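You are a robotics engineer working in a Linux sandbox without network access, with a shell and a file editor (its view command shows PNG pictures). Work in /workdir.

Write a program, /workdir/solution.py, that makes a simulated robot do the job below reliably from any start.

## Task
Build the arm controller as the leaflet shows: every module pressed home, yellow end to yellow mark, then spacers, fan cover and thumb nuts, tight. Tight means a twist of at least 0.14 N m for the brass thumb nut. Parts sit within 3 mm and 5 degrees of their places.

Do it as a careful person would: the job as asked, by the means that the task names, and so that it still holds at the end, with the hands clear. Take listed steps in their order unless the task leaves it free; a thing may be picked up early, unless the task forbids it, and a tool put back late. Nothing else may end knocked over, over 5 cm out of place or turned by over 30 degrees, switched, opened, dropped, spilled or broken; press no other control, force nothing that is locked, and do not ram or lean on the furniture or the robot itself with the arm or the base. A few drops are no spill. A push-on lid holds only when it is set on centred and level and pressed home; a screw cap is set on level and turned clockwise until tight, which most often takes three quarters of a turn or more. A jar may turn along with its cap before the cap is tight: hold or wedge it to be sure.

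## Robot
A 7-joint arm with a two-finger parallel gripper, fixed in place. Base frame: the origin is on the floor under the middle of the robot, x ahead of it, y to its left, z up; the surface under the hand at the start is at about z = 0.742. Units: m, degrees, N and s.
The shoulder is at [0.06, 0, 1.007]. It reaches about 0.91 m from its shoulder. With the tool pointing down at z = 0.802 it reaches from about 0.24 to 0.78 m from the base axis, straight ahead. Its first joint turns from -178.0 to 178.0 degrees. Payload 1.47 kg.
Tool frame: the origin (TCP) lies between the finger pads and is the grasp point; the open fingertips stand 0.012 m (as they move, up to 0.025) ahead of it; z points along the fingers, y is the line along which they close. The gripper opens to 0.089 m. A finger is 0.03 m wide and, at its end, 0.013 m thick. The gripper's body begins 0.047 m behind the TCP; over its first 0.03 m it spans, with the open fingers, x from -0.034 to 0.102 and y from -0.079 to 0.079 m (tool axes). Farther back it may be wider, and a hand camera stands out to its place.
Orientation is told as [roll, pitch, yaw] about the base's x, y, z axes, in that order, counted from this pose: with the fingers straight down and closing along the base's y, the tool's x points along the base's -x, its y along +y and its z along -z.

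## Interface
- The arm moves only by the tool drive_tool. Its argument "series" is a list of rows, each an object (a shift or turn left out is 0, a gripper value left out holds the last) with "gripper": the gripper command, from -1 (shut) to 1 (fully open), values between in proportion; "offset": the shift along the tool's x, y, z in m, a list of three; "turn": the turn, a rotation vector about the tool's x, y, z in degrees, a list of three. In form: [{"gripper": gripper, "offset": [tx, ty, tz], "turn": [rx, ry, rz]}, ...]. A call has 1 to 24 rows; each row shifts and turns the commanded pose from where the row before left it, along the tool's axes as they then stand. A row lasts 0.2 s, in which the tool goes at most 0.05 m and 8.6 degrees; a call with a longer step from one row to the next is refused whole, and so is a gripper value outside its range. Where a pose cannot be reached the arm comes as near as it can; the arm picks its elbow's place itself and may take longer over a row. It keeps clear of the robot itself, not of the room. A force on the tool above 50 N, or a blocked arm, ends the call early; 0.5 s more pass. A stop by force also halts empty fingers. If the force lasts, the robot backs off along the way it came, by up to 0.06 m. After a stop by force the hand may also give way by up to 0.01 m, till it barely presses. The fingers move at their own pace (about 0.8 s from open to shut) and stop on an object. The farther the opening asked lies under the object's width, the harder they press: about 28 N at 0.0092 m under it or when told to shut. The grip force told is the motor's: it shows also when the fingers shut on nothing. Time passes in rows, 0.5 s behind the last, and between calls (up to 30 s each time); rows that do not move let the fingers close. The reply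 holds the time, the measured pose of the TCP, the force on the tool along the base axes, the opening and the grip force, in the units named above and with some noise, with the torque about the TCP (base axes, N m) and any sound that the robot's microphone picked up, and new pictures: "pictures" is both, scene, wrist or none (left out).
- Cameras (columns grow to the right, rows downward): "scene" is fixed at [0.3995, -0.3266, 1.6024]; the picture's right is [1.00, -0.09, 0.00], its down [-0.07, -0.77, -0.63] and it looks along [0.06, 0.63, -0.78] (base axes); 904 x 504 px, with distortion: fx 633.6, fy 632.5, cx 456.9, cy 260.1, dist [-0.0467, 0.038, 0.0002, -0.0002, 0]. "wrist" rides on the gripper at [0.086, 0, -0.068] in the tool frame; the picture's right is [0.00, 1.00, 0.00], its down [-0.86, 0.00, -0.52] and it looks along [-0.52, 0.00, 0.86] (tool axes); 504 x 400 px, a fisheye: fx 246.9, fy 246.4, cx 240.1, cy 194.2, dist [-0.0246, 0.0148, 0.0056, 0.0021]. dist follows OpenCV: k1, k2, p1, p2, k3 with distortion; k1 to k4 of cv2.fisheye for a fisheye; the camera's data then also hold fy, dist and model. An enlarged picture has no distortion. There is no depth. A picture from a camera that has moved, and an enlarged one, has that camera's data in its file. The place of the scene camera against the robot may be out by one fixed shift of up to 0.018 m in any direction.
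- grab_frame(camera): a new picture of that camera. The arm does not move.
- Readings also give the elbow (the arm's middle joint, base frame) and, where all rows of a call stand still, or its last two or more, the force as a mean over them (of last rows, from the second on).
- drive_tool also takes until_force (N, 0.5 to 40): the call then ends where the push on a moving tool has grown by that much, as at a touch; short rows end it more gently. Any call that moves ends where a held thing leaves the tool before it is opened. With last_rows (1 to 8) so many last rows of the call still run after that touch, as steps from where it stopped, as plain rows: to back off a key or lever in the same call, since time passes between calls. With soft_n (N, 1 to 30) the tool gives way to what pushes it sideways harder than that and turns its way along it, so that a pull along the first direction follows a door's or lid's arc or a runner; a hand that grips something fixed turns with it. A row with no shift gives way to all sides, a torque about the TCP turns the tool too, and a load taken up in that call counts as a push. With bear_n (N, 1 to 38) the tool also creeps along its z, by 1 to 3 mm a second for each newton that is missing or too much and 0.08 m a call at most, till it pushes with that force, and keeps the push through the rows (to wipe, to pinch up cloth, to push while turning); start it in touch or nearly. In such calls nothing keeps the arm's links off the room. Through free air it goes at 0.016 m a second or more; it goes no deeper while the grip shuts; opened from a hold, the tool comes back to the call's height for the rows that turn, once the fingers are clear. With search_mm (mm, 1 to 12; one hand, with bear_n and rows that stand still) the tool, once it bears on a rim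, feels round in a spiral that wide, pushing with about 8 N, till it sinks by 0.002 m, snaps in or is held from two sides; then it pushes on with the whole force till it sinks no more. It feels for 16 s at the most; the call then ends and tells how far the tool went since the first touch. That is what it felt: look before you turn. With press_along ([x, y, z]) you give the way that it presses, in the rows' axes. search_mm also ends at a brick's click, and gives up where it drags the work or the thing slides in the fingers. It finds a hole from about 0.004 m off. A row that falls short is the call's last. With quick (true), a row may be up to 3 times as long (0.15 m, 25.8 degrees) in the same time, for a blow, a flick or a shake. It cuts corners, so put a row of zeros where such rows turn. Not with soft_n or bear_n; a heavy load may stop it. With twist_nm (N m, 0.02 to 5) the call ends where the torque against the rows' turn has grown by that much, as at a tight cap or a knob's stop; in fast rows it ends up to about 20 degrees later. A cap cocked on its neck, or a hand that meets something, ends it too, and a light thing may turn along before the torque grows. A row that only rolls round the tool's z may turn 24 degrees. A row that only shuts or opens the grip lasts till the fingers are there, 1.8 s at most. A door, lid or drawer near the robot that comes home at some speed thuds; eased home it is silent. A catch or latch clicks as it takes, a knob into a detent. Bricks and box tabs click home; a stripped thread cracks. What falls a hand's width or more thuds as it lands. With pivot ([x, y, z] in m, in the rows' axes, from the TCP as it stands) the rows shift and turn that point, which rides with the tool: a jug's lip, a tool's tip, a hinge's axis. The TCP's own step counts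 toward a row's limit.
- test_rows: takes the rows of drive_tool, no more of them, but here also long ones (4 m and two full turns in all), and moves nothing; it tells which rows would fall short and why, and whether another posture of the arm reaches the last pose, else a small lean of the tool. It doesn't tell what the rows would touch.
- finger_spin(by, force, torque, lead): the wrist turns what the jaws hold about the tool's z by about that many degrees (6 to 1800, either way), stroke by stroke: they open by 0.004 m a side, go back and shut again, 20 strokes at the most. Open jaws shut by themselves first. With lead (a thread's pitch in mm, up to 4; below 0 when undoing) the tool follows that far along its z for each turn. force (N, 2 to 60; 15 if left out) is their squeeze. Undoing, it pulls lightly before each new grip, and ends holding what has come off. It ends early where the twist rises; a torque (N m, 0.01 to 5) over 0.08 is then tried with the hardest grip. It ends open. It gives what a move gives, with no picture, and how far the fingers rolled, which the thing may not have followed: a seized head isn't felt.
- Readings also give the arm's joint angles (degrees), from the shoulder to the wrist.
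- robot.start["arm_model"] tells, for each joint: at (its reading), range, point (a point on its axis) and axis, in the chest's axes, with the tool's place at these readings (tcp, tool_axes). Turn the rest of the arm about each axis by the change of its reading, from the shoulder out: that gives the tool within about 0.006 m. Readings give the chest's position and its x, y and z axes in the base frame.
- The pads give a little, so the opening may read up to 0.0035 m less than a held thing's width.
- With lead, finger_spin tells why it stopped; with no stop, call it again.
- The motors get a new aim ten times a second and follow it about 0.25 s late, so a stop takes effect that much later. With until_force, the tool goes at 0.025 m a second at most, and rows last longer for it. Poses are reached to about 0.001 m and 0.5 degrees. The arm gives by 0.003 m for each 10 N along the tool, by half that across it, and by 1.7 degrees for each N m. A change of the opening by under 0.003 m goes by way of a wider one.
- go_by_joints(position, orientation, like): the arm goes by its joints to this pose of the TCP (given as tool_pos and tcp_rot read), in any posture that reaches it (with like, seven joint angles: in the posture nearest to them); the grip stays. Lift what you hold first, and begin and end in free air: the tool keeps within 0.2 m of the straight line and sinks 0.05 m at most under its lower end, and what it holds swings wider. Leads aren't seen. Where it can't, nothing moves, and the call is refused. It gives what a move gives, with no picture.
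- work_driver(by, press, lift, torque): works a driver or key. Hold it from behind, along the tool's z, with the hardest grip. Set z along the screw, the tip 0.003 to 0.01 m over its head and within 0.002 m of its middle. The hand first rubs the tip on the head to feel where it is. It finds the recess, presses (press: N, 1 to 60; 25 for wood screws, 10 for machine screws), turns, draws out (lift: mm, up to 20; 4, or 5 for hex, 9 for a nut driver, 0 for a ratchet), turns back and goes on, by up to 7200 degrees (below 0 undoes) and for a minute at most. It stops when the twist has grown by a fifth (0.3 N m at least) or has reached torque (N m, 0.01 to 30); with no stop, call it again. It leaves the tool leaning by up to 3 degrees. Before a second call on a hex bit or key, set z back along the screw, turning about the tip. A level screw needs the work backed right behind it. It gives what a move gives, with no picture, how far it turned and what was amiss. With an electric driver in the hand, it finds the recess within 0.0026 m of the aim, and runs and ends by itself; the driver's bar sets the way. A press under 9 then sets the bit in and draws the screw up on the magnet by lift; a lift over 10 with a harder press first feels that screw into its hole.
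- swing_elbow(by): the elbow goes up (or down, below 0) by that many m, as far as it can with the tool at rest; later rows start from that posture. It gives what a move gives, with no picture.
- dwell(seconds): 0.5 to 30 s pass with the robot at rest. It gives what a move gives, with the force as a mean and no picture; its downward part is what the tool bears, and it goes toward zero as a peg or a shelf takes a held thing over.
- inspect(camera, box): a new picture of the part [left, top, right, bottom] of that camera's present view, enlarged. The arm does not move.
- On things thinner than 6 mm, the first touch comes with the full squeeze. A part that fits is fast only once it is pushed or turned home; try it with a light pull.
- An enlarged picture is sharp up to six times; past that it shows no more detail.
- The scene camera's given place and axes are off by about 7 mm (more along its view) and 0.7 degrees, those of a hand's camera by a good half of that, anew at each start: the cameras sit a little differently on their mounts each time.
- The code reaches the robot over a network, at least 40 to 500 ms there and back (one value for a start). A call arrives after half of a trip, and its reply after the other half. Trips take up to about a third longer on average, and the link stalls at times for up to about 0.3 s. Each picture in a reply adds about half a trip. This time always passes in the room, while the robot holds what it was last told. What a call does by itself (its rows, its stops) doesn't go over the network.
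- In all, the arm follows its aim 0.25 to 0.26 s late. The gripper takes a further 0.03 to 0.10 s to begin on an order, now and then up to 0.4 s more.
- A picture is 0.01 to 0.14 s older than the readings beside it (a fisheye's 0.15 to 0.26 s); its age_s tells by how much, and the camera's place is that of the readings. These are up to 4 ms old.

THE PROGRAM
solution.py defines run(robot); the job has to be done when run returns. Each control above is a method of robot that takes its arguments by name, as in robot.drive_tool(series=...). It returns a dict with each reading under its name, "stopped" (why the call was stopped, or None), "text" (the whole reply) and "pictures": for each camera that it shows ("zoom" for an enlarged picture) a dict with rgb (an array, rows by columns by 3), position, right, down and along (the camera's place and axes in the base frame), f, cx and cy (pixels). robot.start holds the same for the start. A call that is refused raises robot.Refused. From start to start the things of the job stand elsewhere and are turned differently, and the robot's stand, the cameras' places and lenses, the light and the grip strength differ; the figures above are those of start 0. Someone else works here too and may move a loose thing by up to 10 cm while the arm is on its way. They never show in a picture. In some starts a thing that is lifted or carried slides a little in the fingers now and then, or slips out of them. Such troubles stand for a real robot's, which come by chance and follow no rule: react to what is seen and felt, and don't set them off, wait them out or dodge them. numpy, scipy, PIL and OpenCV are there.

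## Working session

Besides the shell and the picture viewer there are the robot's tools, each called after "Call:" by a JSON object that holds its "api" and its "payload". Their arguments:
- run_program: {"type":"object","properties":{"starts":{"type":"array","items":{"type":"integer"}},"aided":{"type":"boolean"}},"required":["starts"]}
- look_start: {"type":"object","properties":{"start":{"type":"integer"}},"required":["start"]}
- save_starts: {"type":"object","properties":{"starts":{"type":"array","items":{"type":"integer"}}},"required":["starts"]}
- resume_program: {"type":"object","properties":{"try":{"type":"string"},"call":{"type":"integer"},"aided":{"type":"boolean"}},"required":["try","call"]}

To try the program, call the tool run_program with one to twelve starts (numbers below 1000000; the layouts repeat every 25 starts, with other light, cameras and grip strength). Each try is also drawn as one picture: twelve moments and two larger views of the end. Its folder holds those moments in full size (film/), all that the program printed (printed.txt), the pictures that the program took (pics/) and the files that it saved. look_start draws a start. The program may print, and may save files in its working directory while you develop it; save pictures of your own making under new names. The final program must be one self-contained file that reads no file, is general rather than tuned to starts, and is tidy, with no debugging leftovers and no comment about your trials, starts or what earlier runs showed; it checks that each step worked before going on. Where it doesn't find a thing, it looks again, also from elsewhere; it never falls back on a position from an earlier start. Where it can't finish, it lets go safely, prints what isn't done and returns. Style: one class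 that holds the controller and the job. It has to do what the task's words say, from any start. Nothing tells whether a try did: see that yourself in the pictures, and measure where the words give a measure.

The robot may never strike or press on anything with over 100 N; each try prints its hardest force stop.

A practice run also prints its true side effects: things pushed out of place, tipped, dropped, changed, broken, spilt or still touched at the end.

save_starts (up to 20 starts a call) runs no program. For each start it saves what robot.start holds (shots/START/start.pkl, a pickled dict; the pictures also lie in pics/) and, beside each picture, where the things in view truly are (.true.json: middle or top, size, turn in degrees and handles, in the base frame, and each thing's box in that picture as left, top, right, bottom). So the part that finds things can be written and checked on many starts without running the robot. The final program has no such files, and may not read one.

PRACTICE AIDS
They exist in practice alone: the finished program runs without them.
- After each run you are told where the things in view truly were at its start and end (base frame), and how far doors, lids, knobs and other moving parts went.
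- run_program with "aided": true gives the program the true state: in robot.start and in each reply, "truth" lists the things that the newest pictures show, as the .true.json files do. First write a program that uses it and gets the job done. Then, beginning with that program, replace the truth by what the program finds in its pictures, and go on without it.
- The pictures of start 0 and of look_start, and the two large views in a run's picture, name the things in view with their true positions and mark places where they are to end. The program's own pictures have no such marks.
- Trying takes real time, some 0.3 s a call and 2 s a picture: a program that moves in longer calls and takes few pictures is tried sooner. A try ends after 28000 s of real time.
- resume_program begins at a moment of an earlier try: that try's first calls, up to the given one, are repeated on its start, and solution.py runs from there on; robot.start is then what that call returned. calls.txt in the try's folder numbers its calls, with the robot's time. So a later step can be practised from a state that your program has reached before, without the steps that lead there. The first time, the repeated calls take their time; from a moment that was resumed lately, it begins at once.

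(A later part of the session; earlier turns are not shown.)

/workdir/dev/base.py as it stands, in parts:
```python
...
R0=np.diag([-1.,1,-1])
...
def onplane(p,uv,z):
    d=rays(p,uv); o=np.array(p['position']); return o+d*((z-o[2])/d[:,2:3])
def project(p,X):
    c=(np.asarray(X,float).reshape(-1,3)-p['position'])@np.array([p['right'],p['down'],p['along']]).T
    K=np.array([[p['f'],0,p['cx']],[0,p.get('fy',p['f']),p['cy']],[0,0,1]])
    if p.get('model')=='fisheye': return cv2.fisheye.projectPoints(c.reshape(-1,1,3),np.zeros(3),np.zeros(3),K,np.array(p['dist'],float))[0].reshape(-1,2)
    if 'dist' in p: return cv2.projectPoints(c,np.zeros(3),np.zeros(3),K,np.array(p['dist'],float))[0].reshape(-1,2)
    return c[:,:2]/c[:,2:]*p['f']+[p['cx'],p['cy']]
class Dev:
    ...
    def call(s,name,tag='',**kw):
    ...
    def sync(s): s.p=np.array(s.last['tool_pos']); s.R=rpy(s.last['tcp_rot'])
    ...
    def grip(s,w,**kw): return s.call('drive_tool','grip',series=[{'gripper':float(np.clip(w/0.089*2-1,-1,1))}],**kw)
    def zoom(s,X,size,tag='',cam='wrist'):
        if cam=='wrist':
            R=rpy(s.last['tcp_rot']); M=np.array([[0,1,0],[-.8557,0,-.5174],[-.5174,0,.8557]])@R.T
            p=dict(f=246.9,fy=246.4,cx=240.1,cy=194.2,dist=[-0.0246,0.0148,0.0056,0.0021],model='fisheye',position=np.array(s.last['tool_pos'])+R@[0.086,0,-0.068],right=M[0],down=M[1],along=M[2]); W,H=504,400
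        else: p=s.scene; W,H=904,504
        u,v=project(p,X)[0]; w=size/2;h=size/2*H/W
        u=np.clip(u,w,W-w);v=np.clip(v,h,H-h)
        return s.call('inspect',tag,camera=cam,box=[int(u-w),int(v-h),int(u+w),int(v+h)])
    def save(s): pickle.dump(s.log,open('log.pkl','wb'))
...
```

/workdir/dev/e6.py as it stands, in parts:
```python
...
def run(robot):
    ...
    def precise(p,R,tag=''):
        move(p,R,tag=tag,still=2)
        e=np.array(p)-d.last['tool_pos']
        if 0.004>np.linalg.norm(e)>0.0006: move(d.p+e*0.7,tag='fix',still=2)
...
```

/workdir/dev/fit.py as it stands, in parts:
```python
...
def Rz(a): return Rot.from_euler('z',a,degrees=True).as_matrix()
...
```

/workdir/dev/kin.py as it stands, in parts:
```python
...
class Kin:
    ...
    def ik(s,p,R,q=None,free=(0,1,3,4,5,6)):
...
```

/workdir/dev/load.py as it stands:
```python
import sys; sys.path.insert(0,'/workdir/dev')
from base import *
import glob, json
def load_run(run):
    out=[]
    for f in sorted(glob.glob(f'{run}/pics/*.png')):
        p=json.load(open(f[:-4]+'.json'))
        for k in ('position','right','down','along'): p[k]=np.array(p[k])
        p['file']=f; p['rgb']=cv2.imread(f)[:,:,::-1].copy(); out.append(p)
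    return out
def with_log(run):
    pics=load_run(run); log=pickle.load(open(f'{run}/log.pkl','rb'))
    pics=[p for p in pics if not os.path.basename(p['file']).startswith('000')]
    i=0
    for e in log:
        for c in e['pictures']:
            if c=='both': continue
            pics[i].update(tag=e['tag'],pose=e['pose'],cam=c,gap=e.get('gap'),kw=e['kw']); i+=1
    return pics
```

View /workdir/tmp/m.png

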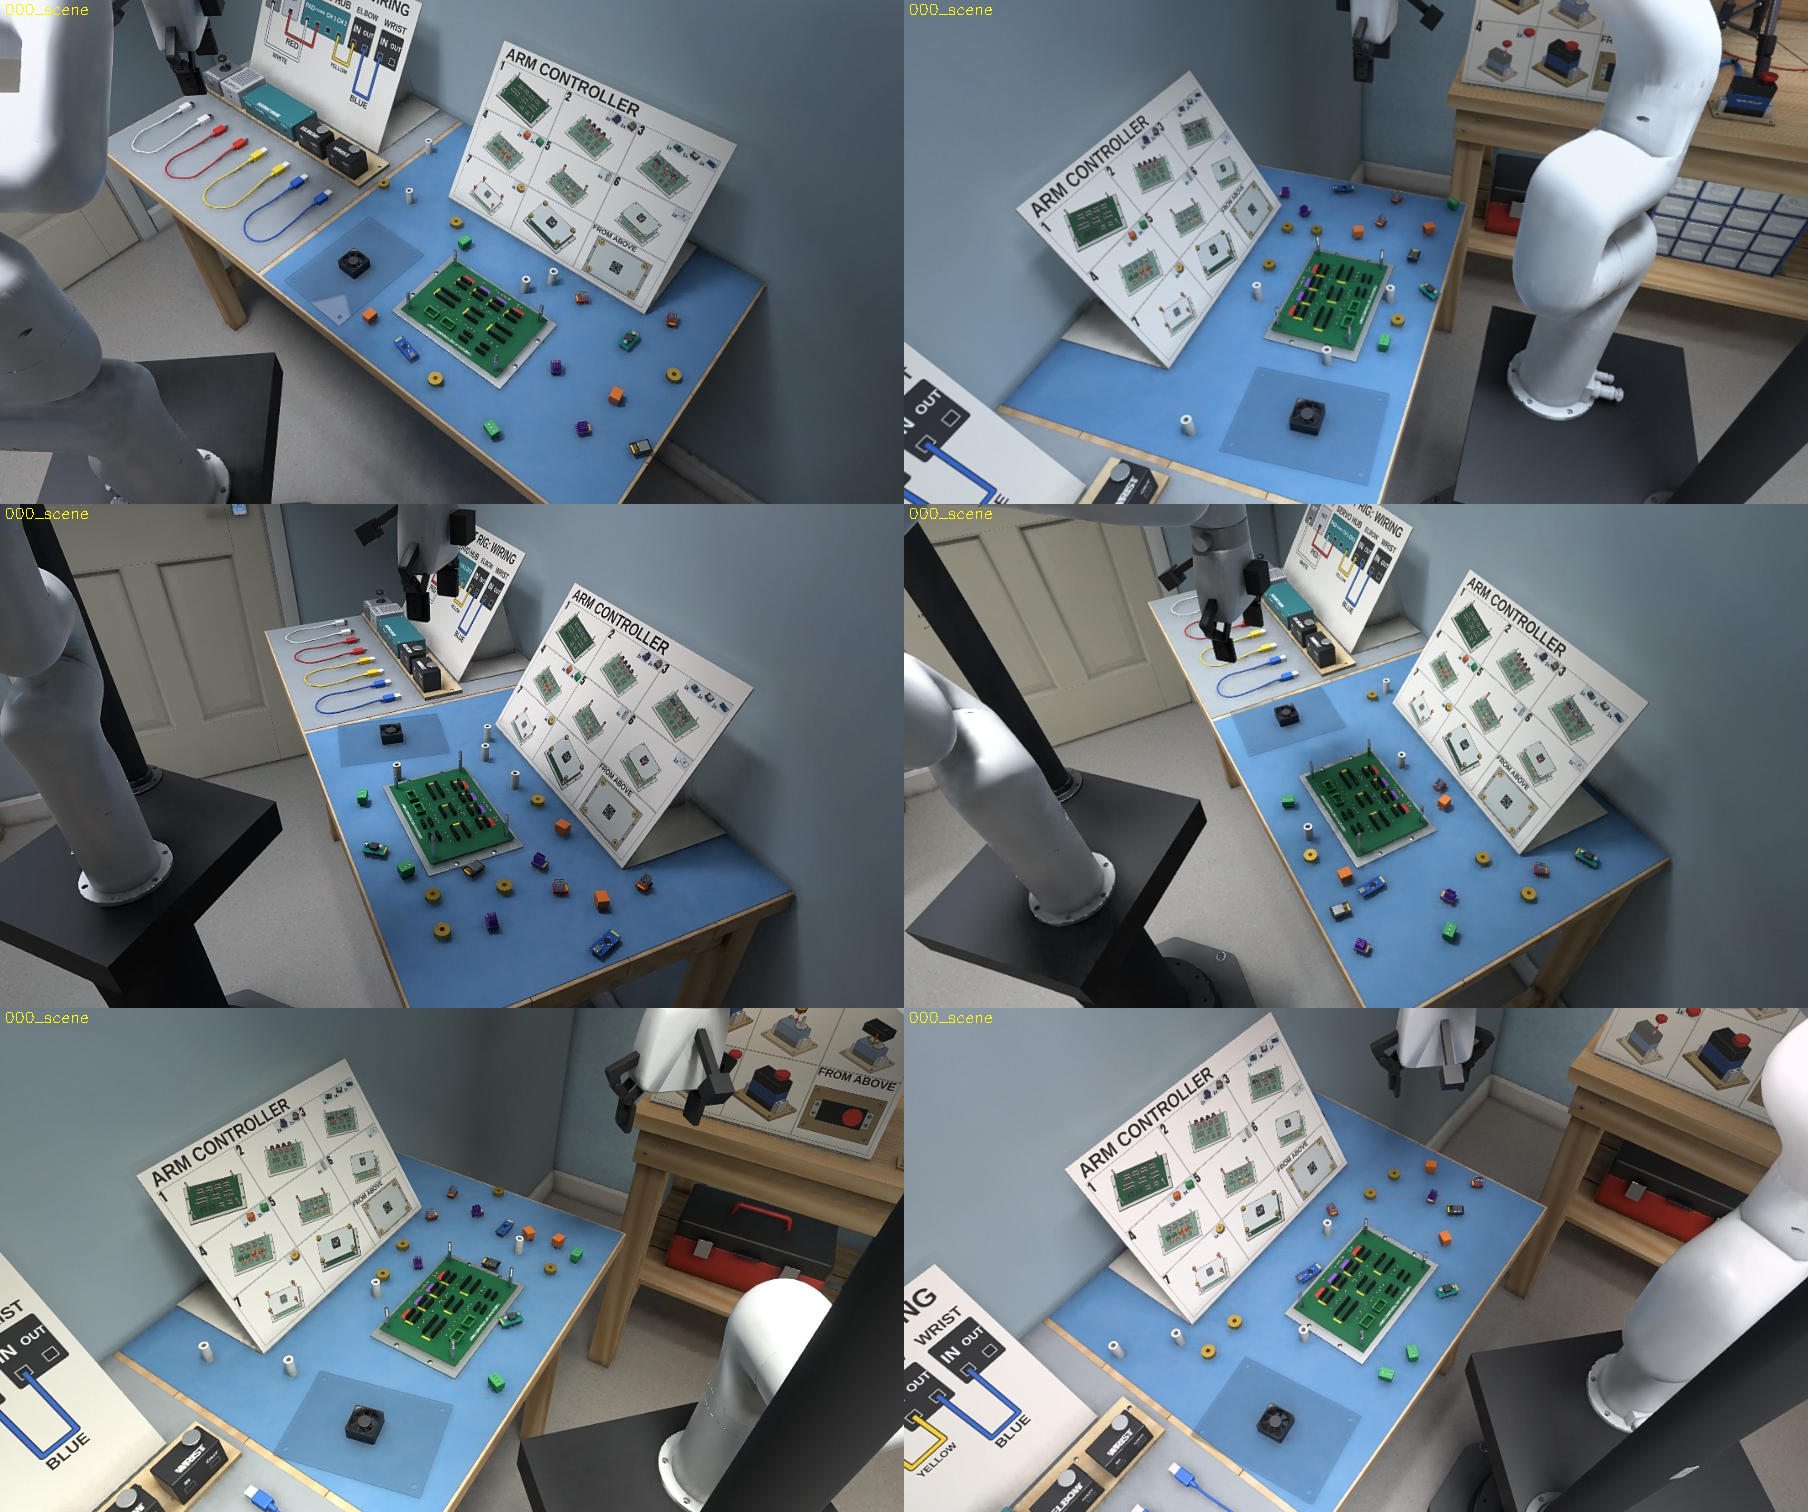

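View /workdir/tmp/m2.png

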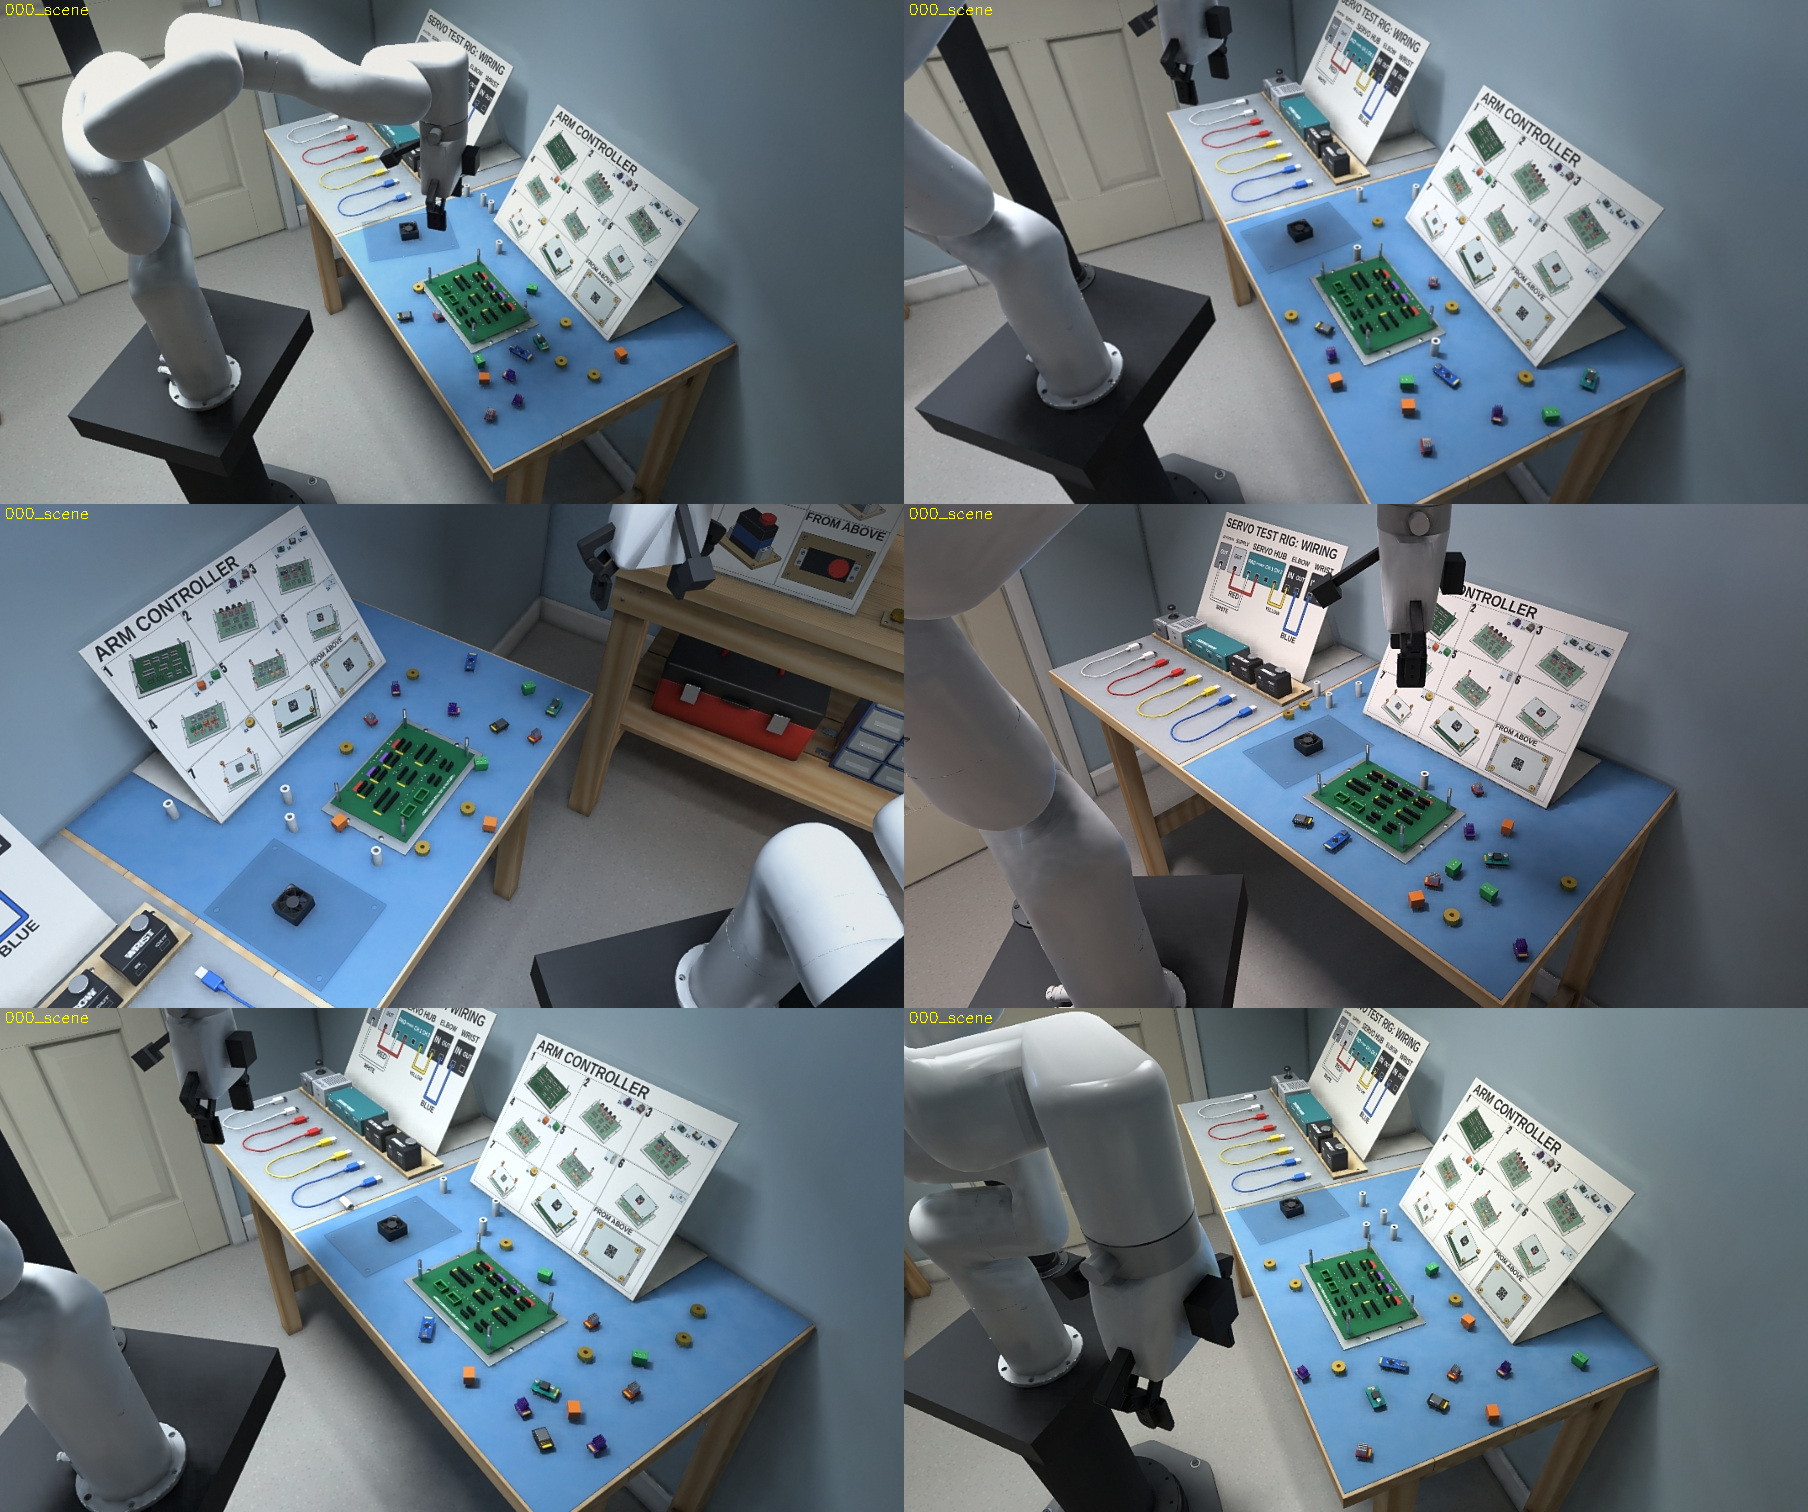

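```bash
cd /workdir; cat dev/board2.py | head -60; cat > tmp/leaf.py <<'EOF'
import sys; sys.path.insert(0,'/workdir/dev')
from fit import *
C={0:[(506,41),(736,145),(646,313),(449,200)],3:[(576,79),(754,183),(622,363),(497,219)],5:[(137,167),(345,51),(421,197),(263,345)],9:[(80,148),(292,2),(386,157),(220,318)],11:[(534,30),(738,115),(636,292),(471,173)],8:[(580,86),(760,209),(631,365),(502,216)],2:[(112,208),(286,71),(377,203),(265,367)],4:[(565,66),(744,198),(618,348),(489,200)]}
MAT={0:[(766,286),(262,270),(462,122)],3:[(795,392),(306,228)],5:[(625,227),(116,347)],9:[(592,190),(62,330)],11:[(816,320),(294,218)],8:[(780,370),(322,229)],2:[(562,204),(96,406)],4:[(767,354),(309,219)]}
for s,c in C.items():
    st=pickle.load(open(f'shots/{s}/start.pkl','rb')); p=st['pictures']['scene']
    def pts(x):
        W,H,l,X,Y,a=x; l=np.radians(l)
        P=np.array([[-W/2,H*np.sin(l),H*np.cos(l)],[W/2,H*np.sin(l),H*np.cos(l)],[W/2,0,0],[-W/2,0,0]])
        return P@Rz(a).T+[X,Y,.744]
    b=onplane(p,c[2:],.744); d=b[0]-b[1]
    r=least_squares(lambda x:(project(p,pts(x))-c).ravel(),[.42,.3,25,*b.mean(0)[:2],np.degrees(np.arctan2(d[1],d[0]))])
    x=r.x; loc=lambda P:(np.atleast_2d(P)-[x[3],x[4],.742])@Rz(x[5])
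    T=json.load(open(f'shots/{s}/pics/000_scene.true.json')); T=T if isinstance(T,list) else T['things']
    L=loc([t['centre'] for t in T])
    hsv=cv2.cvtColor(p['rgb'],cv2.COLOR_RGB2HSV); m=((hsv[...,0]>55)&(hsv[...,0]<88)&(hsv[...,1]>110)).astype(np.uint8); m=cv2.morphologyEx(m,cv2.MORPH_CLOSE,np.ones((3,3)))
    n,l,ss,_=cv2.connectedComponentsWithStats(m); yy,xx=np.nonzero(l==1+ss[1:,4].argmax()); q=loc(onplane(p,np.c_[xx,yy],.7526)); rect=cv2.minAreaRect((q[:,:2]*1e3).astype(np.float32))
    print(s,np.round(x,3),'res',np.abs(r.fun).max().round(1),'mat',loc(onplane(p,MAT[s],.742))[:,:2].round(3).tolist(),'base',loc([.06,0,0])[0,:2].round(3))
    print('    parts u',L[:,0].min().round(3),L[:,0].max().round(3),'v',L[:,1].min().round(3),L[:,1].max().round(3),'front of leaflet',L[np.abs(L[:,0])<.23,1].max().round(3),'board',np.round(rect[0]),np.round(rect[1]),round(rect[2]))
EOF
python3 tmp/leaf.py
```

```text
from fit import *
P=[p for r in ('004','005') for p in with_log(f'/workdir/runs/{r}_start1') if p['cam']=='zoom' and p['tag'][:4] in('boar','stud')]
par=pickle.load(open('/workdir/tmp/par1.pkl','rb'))
par.update(sh=7,sw=3.8,dr=6.35,dl=21,du0=0,dv2=36, u1=-53,l1=41,r1=7.6,u2=2.5,l2=26,r2=7.8,u3=55,l3=33,r3=8,mv2=-3,
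  fv=-43,g1=-54,g2=-18,gl=23,gw=15,gh=8,rl1=18,rl2=52,rl=16,rr=5,rv=-43,su=88,sv=58,sz=48,sd=6,al=216,aw=146,az=-7)
def model(q,p=None):
    S=[dict(box(0,0,q['bl'],q['bw'],-1.6,0),edges='top'),dict(box(0,0,q['al'],q['aw'],q['az']-3,q['az']),edges='top')]
    for k in range(4):
        u=(k-1.5)*q['pu']
        S+=[box(u,q['pv'],q['pl'],q['pw'],0,0.05),box(u-q['dyu'],q['dv'],q['yw'],q['yl'],0,0.05)]
        S+=[box(u+q['du0'],q['dv2']+s*q['dr'],q['dl'],q['sw'],0,q['sh']) for s in(-1,1)]
    for k in '123':
        S+=[box(q['m'+k],q['mv'],q['yw'],q['yl'],0,0.05)]
        S+=[box(q['u'+k],q['mv2']+s*q['r'+k],q['l'+k],q['sw'],0,q['sh']) for s in(-1,1)]
    for k in '12':
        S+=[box(q['g'+k],q['fv'],q['gl'],q['gw'],0,q['gh'])]
        S+=[box(q['rl'+k],q['rv']+s*q['rr'],q['rl'],q['sw'],0,q['sh']) for s in(-1,1)]
    S+=[dict(rod(a*q['su'],b*q['sv'],q['sd'],0,q['sz'])) for a in(-1,1) for b in(-1,1)]
    return S
pose=lambda q,p:(Rz(q['yaw']),np.array([q['X'],q['Y'],q['Z']])/1e3)
if __name__=='__main__':
    import board1
    g=['X','Y','Z','yaw','tx','ty','tz','rx','ry','rz']
    pr={k:(0,3) for k in('tx','ty','tz')}; pr.update({k:(0,.3) for k in('rx','ry','rz')})
    k1=[k for k in board1.par if k not in('_sd','df')]
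    par=adjust(P,board1.model,pose,cam_fixed,par,k1,[8,6,4,3,2,2],prior=pr); show(par)
    par=adjust(P,model,pose,cam_fixed,par,[k for k in par if k not in k1+['_sd','df']],[14,12,10,8,8,6,6,4,4],prior=pr,verbose=False); show(par)
    par=adjust(P,model,pose,cam_fixed,par,[k for k in par if k not in('_sd','df')],[4,3,2,2],prior=pr); show(par)
    L=[overlay(P[i]) for i in (2,5,9,10,12,13,18,19,21,22,23,24)]
    cv2.imwrite('/workdir/tmp/a.png',np.vstack([np.hstack(L[:4]),np.hstack(L[4:8]),np.hstack(L[8:12])]))
    pickle.dump(par,open('/workdir/tmp/par2.pkl','wb'))
    p2=adjust(P,model,pose,cam_fixed,par,g+['df'],[2,2],prior=pr); show(p2)
    for p in P:
        if p['tag']=='board':
            q=adjust([p],model,pose,cam_fixed,par,['X','Y','Z','yaw'],[3,2,2],verbose=False); print(p['file'][-25:],p['pose'],np.round([q[k]-par[k] for k in ('X','Y','Z','yaw')],2))
0 [  0.415   0.301  30.323   0.611   0.372 -44.329] res 1.3 mat [[0.342, 0.183], [-0.352, -0.336], [-0.335, 0.196]] base [-0.134 -0.651]
    parts u -0.334 0.309 v -0.317 0.084 front of leaflet -0.035 board [  -7. -182.] [138. 195.] 89
3 [  0.412   0.297  29.344   0.573   0.426 -44.921] res 0.7 mat [[0.343, 0.187], [-0.322, -0.346]] base [-0.063 -0.664]
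    parts u -0.242 0.316 v -0.32 0.002 front of leaflet -0.04 board [   7. -187.] [134. 196.] 90
5 [  0.43    0.307  29.087   0.543   0.411 -44.727] res 1.2 mat [[0.343, -0.372], [-0.338, 0.19]] base [-0.054 -0.632]
    parts u -0.256 0.277 v -0.339 0.044 front of leaflet -0.052 board [  11. -197.] [139. 200.] 90
9 [  0.416   0.301  30.603   0.627   0.465 -45.664] res 1.8 mat [[0.33, -0.357], [-0.349, 0.188]] base [-0.064 -0.731]
    parts u -0.26 0.285 v -0.359 0.048 front of leaflet -0.077 board [  -1. -204.] [166. 200.] 90
11 [  0.429   0.301  29.336   0.532   0.574 -43.343] res 1.7 mat [[0.425, 0.172], [-0.298, -0.347]] base [ 0.051 -0.742]
    parts u -0.271 0.375 v -0.333 -0.053 front of leaflet -0.053 board [  67. -197.] [138. 203.] 88
8 [  0.422   0.299  30.904   0.581   0.403 -45.859] res 0.7 mat [[0.322, 0.206], [-0.335, -0.344]] base [-0.074 -0.655]
    parts u -0.302 0.3 v -0.307 0.045 front of leaflet -0.061 board [ -18. -170.] [197. 134.] 1
2 [  0.426   0.301  30.029   0.621  -0.089 -89.531] res 0.7 mat [[0.324, -0.354], [-0.345, 0.193]] base [-0.094 -0.56 ]
    parts u -0.321 0.278 v -0.353 -0.014 front of leaflet -0.014 board [  -9. -187.] [197. 135.] 0
4 [  0.432   0.305  29.415   0.561   0.428 -46.848] res 0.9 mat [[0.336, 0.215], [-0.331, -0.362]] base [-0.03  -0.659]
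    parts u -0.242 0.295 v -0.308 0.135 front of leaflet 0.135 board [  -0. -182.] [207. 137.] 2
```

```bash
cd /workdir; cat > tmp/lay.py <<'EOF'
import sys; sys.path.insert(0,'/workdir/dev')
from fit import *
tiles=[]
for s in range(13):
    st=pickle.load(open(f'shots/{s}/start.pkl','rb')); p=st['pictures']['scene']
    T=json.load(open(f'shots/{s}/pics/000_scene.true.json')); T=T if isinstance(T,list) else T['things']
    hsv=cv2.cvtColor(p['rgb'],cv2.COLOR_RGB2HSV); m=((hsv[...,0]>55)&(hsv[...,0]<88)&(hsv[...,1]>110)).astype(np.uint8); m=cv2.morphologyEx(m,cv2.MORPH_CLOSE,np.ones((3,3)))
    n,l,ss,_=cv2.connectedComponentsWithStats(m); yy,xx=np.nonzero(l==1+ss[1:,4].argmax()); q=onplane(p,np.c_[xx,yy],.7526); (cx,cy),(w,h),a=cv2.minAreaRect((q[:,:2]*1e3).astype(np.float32))
    if w<h: a+=90
    if np.dot([-np.sin(np.radians(a)),np.cos(np.radians(a))],[cx,cy])<0: a+=180
    g=np.stack(np.meshgrid(np.arange(-450,450,1.8),np.arange(450,-250,-1.8)),-1); W=np.c_[g.reshape(-1,2)/1e3,np.zeros(g.size//2)]@Rz(a).T+[cx/1e3,cy/1e3,.745]
    im=cv2.remap(p['rgb'],project(p,W).reshape(g.shape).astype(np.float32),None,cv2.INTER_LINEAR)[...,::-1].copy()
    for t in T:
        u,v,_=(np.array(t['centre'])-[cx/1e3,cy/1e3,0])@Rz(a)*1e3; r=np.hypot(t['centre'][0]-.06,t['centre'][1])
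        cv2.circle(im,(int((u+450)/1.8),int((450-v)/1.8)),11,(0,0,255) if r>.71 else (0,255,255),1)
        if v>200 or r>.8: print(s,t['name'],t['centre'],round(u),round(v),round(r,3))
    print('start',s,len(T),'board',round(cx),round(cy),round((a+180)%360-180),st['tool_pos'],st['tcp_rot'])
    cv2.putText(im,str(s),(5,20),0,.7,(0,255,255),2); tiles.append(im)
tiles+= [tiles[0]*0]*3
cv2.imwrite('tmp/m.png',np.vstack([np.hstack(tiles[i:i+4]) for i in range(0,16,4)]))
EOF
python3 tmp/lay.py
```

```text
0 white cover spacer [0.431, 0.666, 0.758] -332 261 0.762
0 red driver module [0.797, 0.216, 0.753] 246 204 0.768
start 0 16 board 479 247 -45 [0.1098, 0.472, 1.092] [0.0, 0.0, 0.0]
1 green terminal plug [0.839, 0.291, 0.752] 274 284 0.832
start 1 16 board 445 284 -45 [0.305, 0.4042, 1.06] [0.0, 0.0, 0.0]
start 2 16 board 434 -82 -90 [0.4315, -0.3145, 1.0462] [0.0, 0.0, 0.0]
start 3 16 board 446 289 -45 [0.4016, 0.3519, 1.0716] [0.0, 0.0, 0.0]
4 white cover spacer [0.505, 0.686, 0.758] -216 324 0.818
4 teal power module [0.816, 0.273, 0.752] 296 252 0.804
start 4 16 board 428 304 -45 [0.2356, 0.3321, 1.0181] [0.0, -0.1, 0.0]
5 white cover spacer [0.392, 0.622, 0.758] -267 240 0.705
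start 5 16 board 412 263 -45 [0.3915, -0.0173, 1.0645] [0.0, 0.0, 0.0]
6 white cover spacer [0.248, 0.747, 0.758] -297 231 0.77
6 purple driver module [0.705, 0.376, 0.753] 288 290 0.747
start 6 16 board 296 373 -45 [0.4778, 0.2384, 1.008] [0.0, 0.0, 0.0]
start 7 16 board 491 341 -45 [0.4327, 0.274, 1.0146] [0.0, 0.0, 0.0]
8 white cover spacer [0.432, 0.62, 0.758] -239 217 0.723
8 teal power module [0.804, 0.238, 0.752] 295 211 0.781
start 8 16 board 446 298 -45 [0.1333, 0.3604, 1.0721] [0.0, 0.0, 0.0]
9 white cover spacer [0.494, 0.67, 0.758] -240 251 0.798
start 9 16 board 481 323 -46 [0.423, 0.0408, 1.0917] [0.0, 0.0, 0.0]
10 white cover spacer [0.344, 0.719, 0.758] -274 220 0.773
start 10 16 board 382 370 -45 [0.3887, 0.2515, 1.0669] [0.0, 0.0, 0.0]
start 11 16 board 446 385 -45 [0.0764, 0.3843, 1.0157] [0.0, 0.0, 0.0]
12 green terminal plug [0.863, 0.306, 0.752] 305 258 0.859
start 12 16 board 465 336 -45 [0.4856, -0.1147, 1.0496] [0.0, 0.0, 0.0]
```

View /workdir/tmp/m.png

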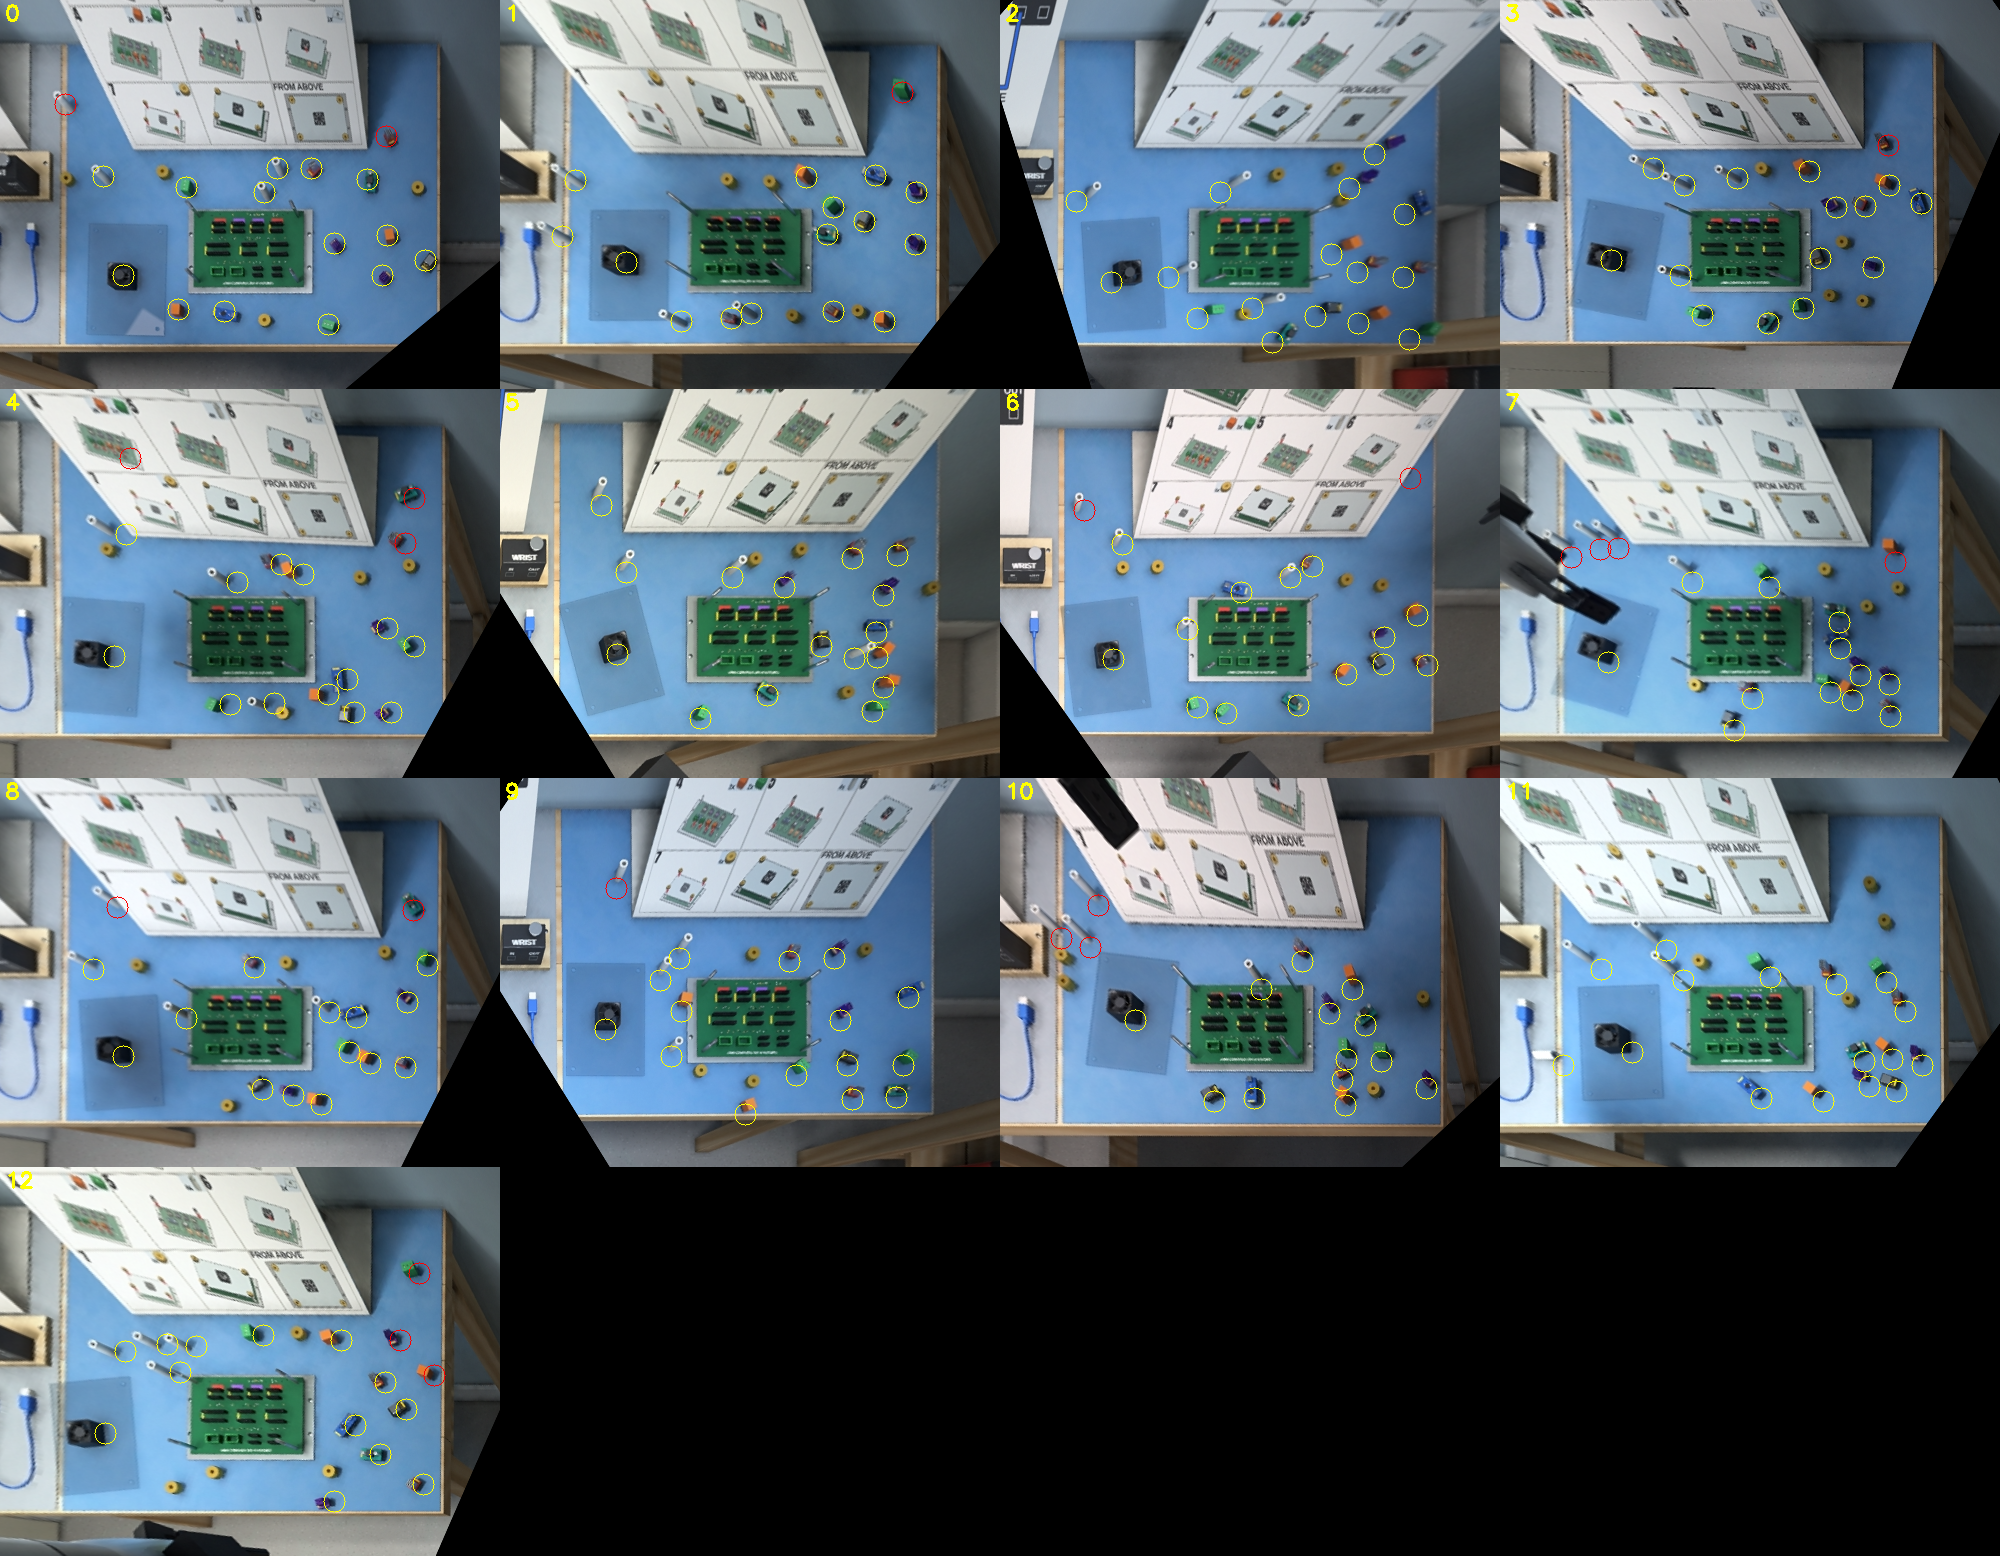

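```bash
cd /workdir; cat > dev/e7.py <<'EOF'
import sys; sys.path.insert(0,'/workdir/dev')
from fit import *
from kin import Kin
def run(robot):
    t0=time.time(); print('wall',time.strftime('%X'))
    d=Dev(robot); d.scene=s=robot.start['pictures']['scene']; k=Kin(robot.start)
    p=np.array([.40,.12,1.03]); ray=p+[0,0,.1]-s['position']; ray/=np.linalg.norm(ray)
    z=np.array([0,0,-1.]); z-=ray*(z@ray); z/=np.linalg.norm(z); print('tool z',z)
    for name,ax in (('side',1),('front',0)):
        best=None
        for sg in (1,-1):
            R=np.c_[np.cross(sg*ray,z),sg*ray,z] if ax else np.c_[sg*ray,np.cross(z,sg*ray),z]
            P=p+[0,0,.1]+z*.1; q=k.ik(P,R)
            if q is not None and (best is None or abs(q[6])<abs(best[0][6])): best=(q,R)
        q,R=best
        d.call('go_by_joints',position=P.tolist(),orientation=Rot.from_matrix(R@R0).as_euler('xyz',degrees=True).tolist(),like=q.tolist()); d.sync()
        for g in ((.03,) if ax else (.03,.06,.089)):
            d.grip(g); d.call('dwell',seconds=.5); d.zoom(P-z*.11,600,name,cam='scene')
    d.save(); print('wall',time.strftime('%X'))
EOF
cp dev/e7.py solution.py
```

```text
(no output)
```

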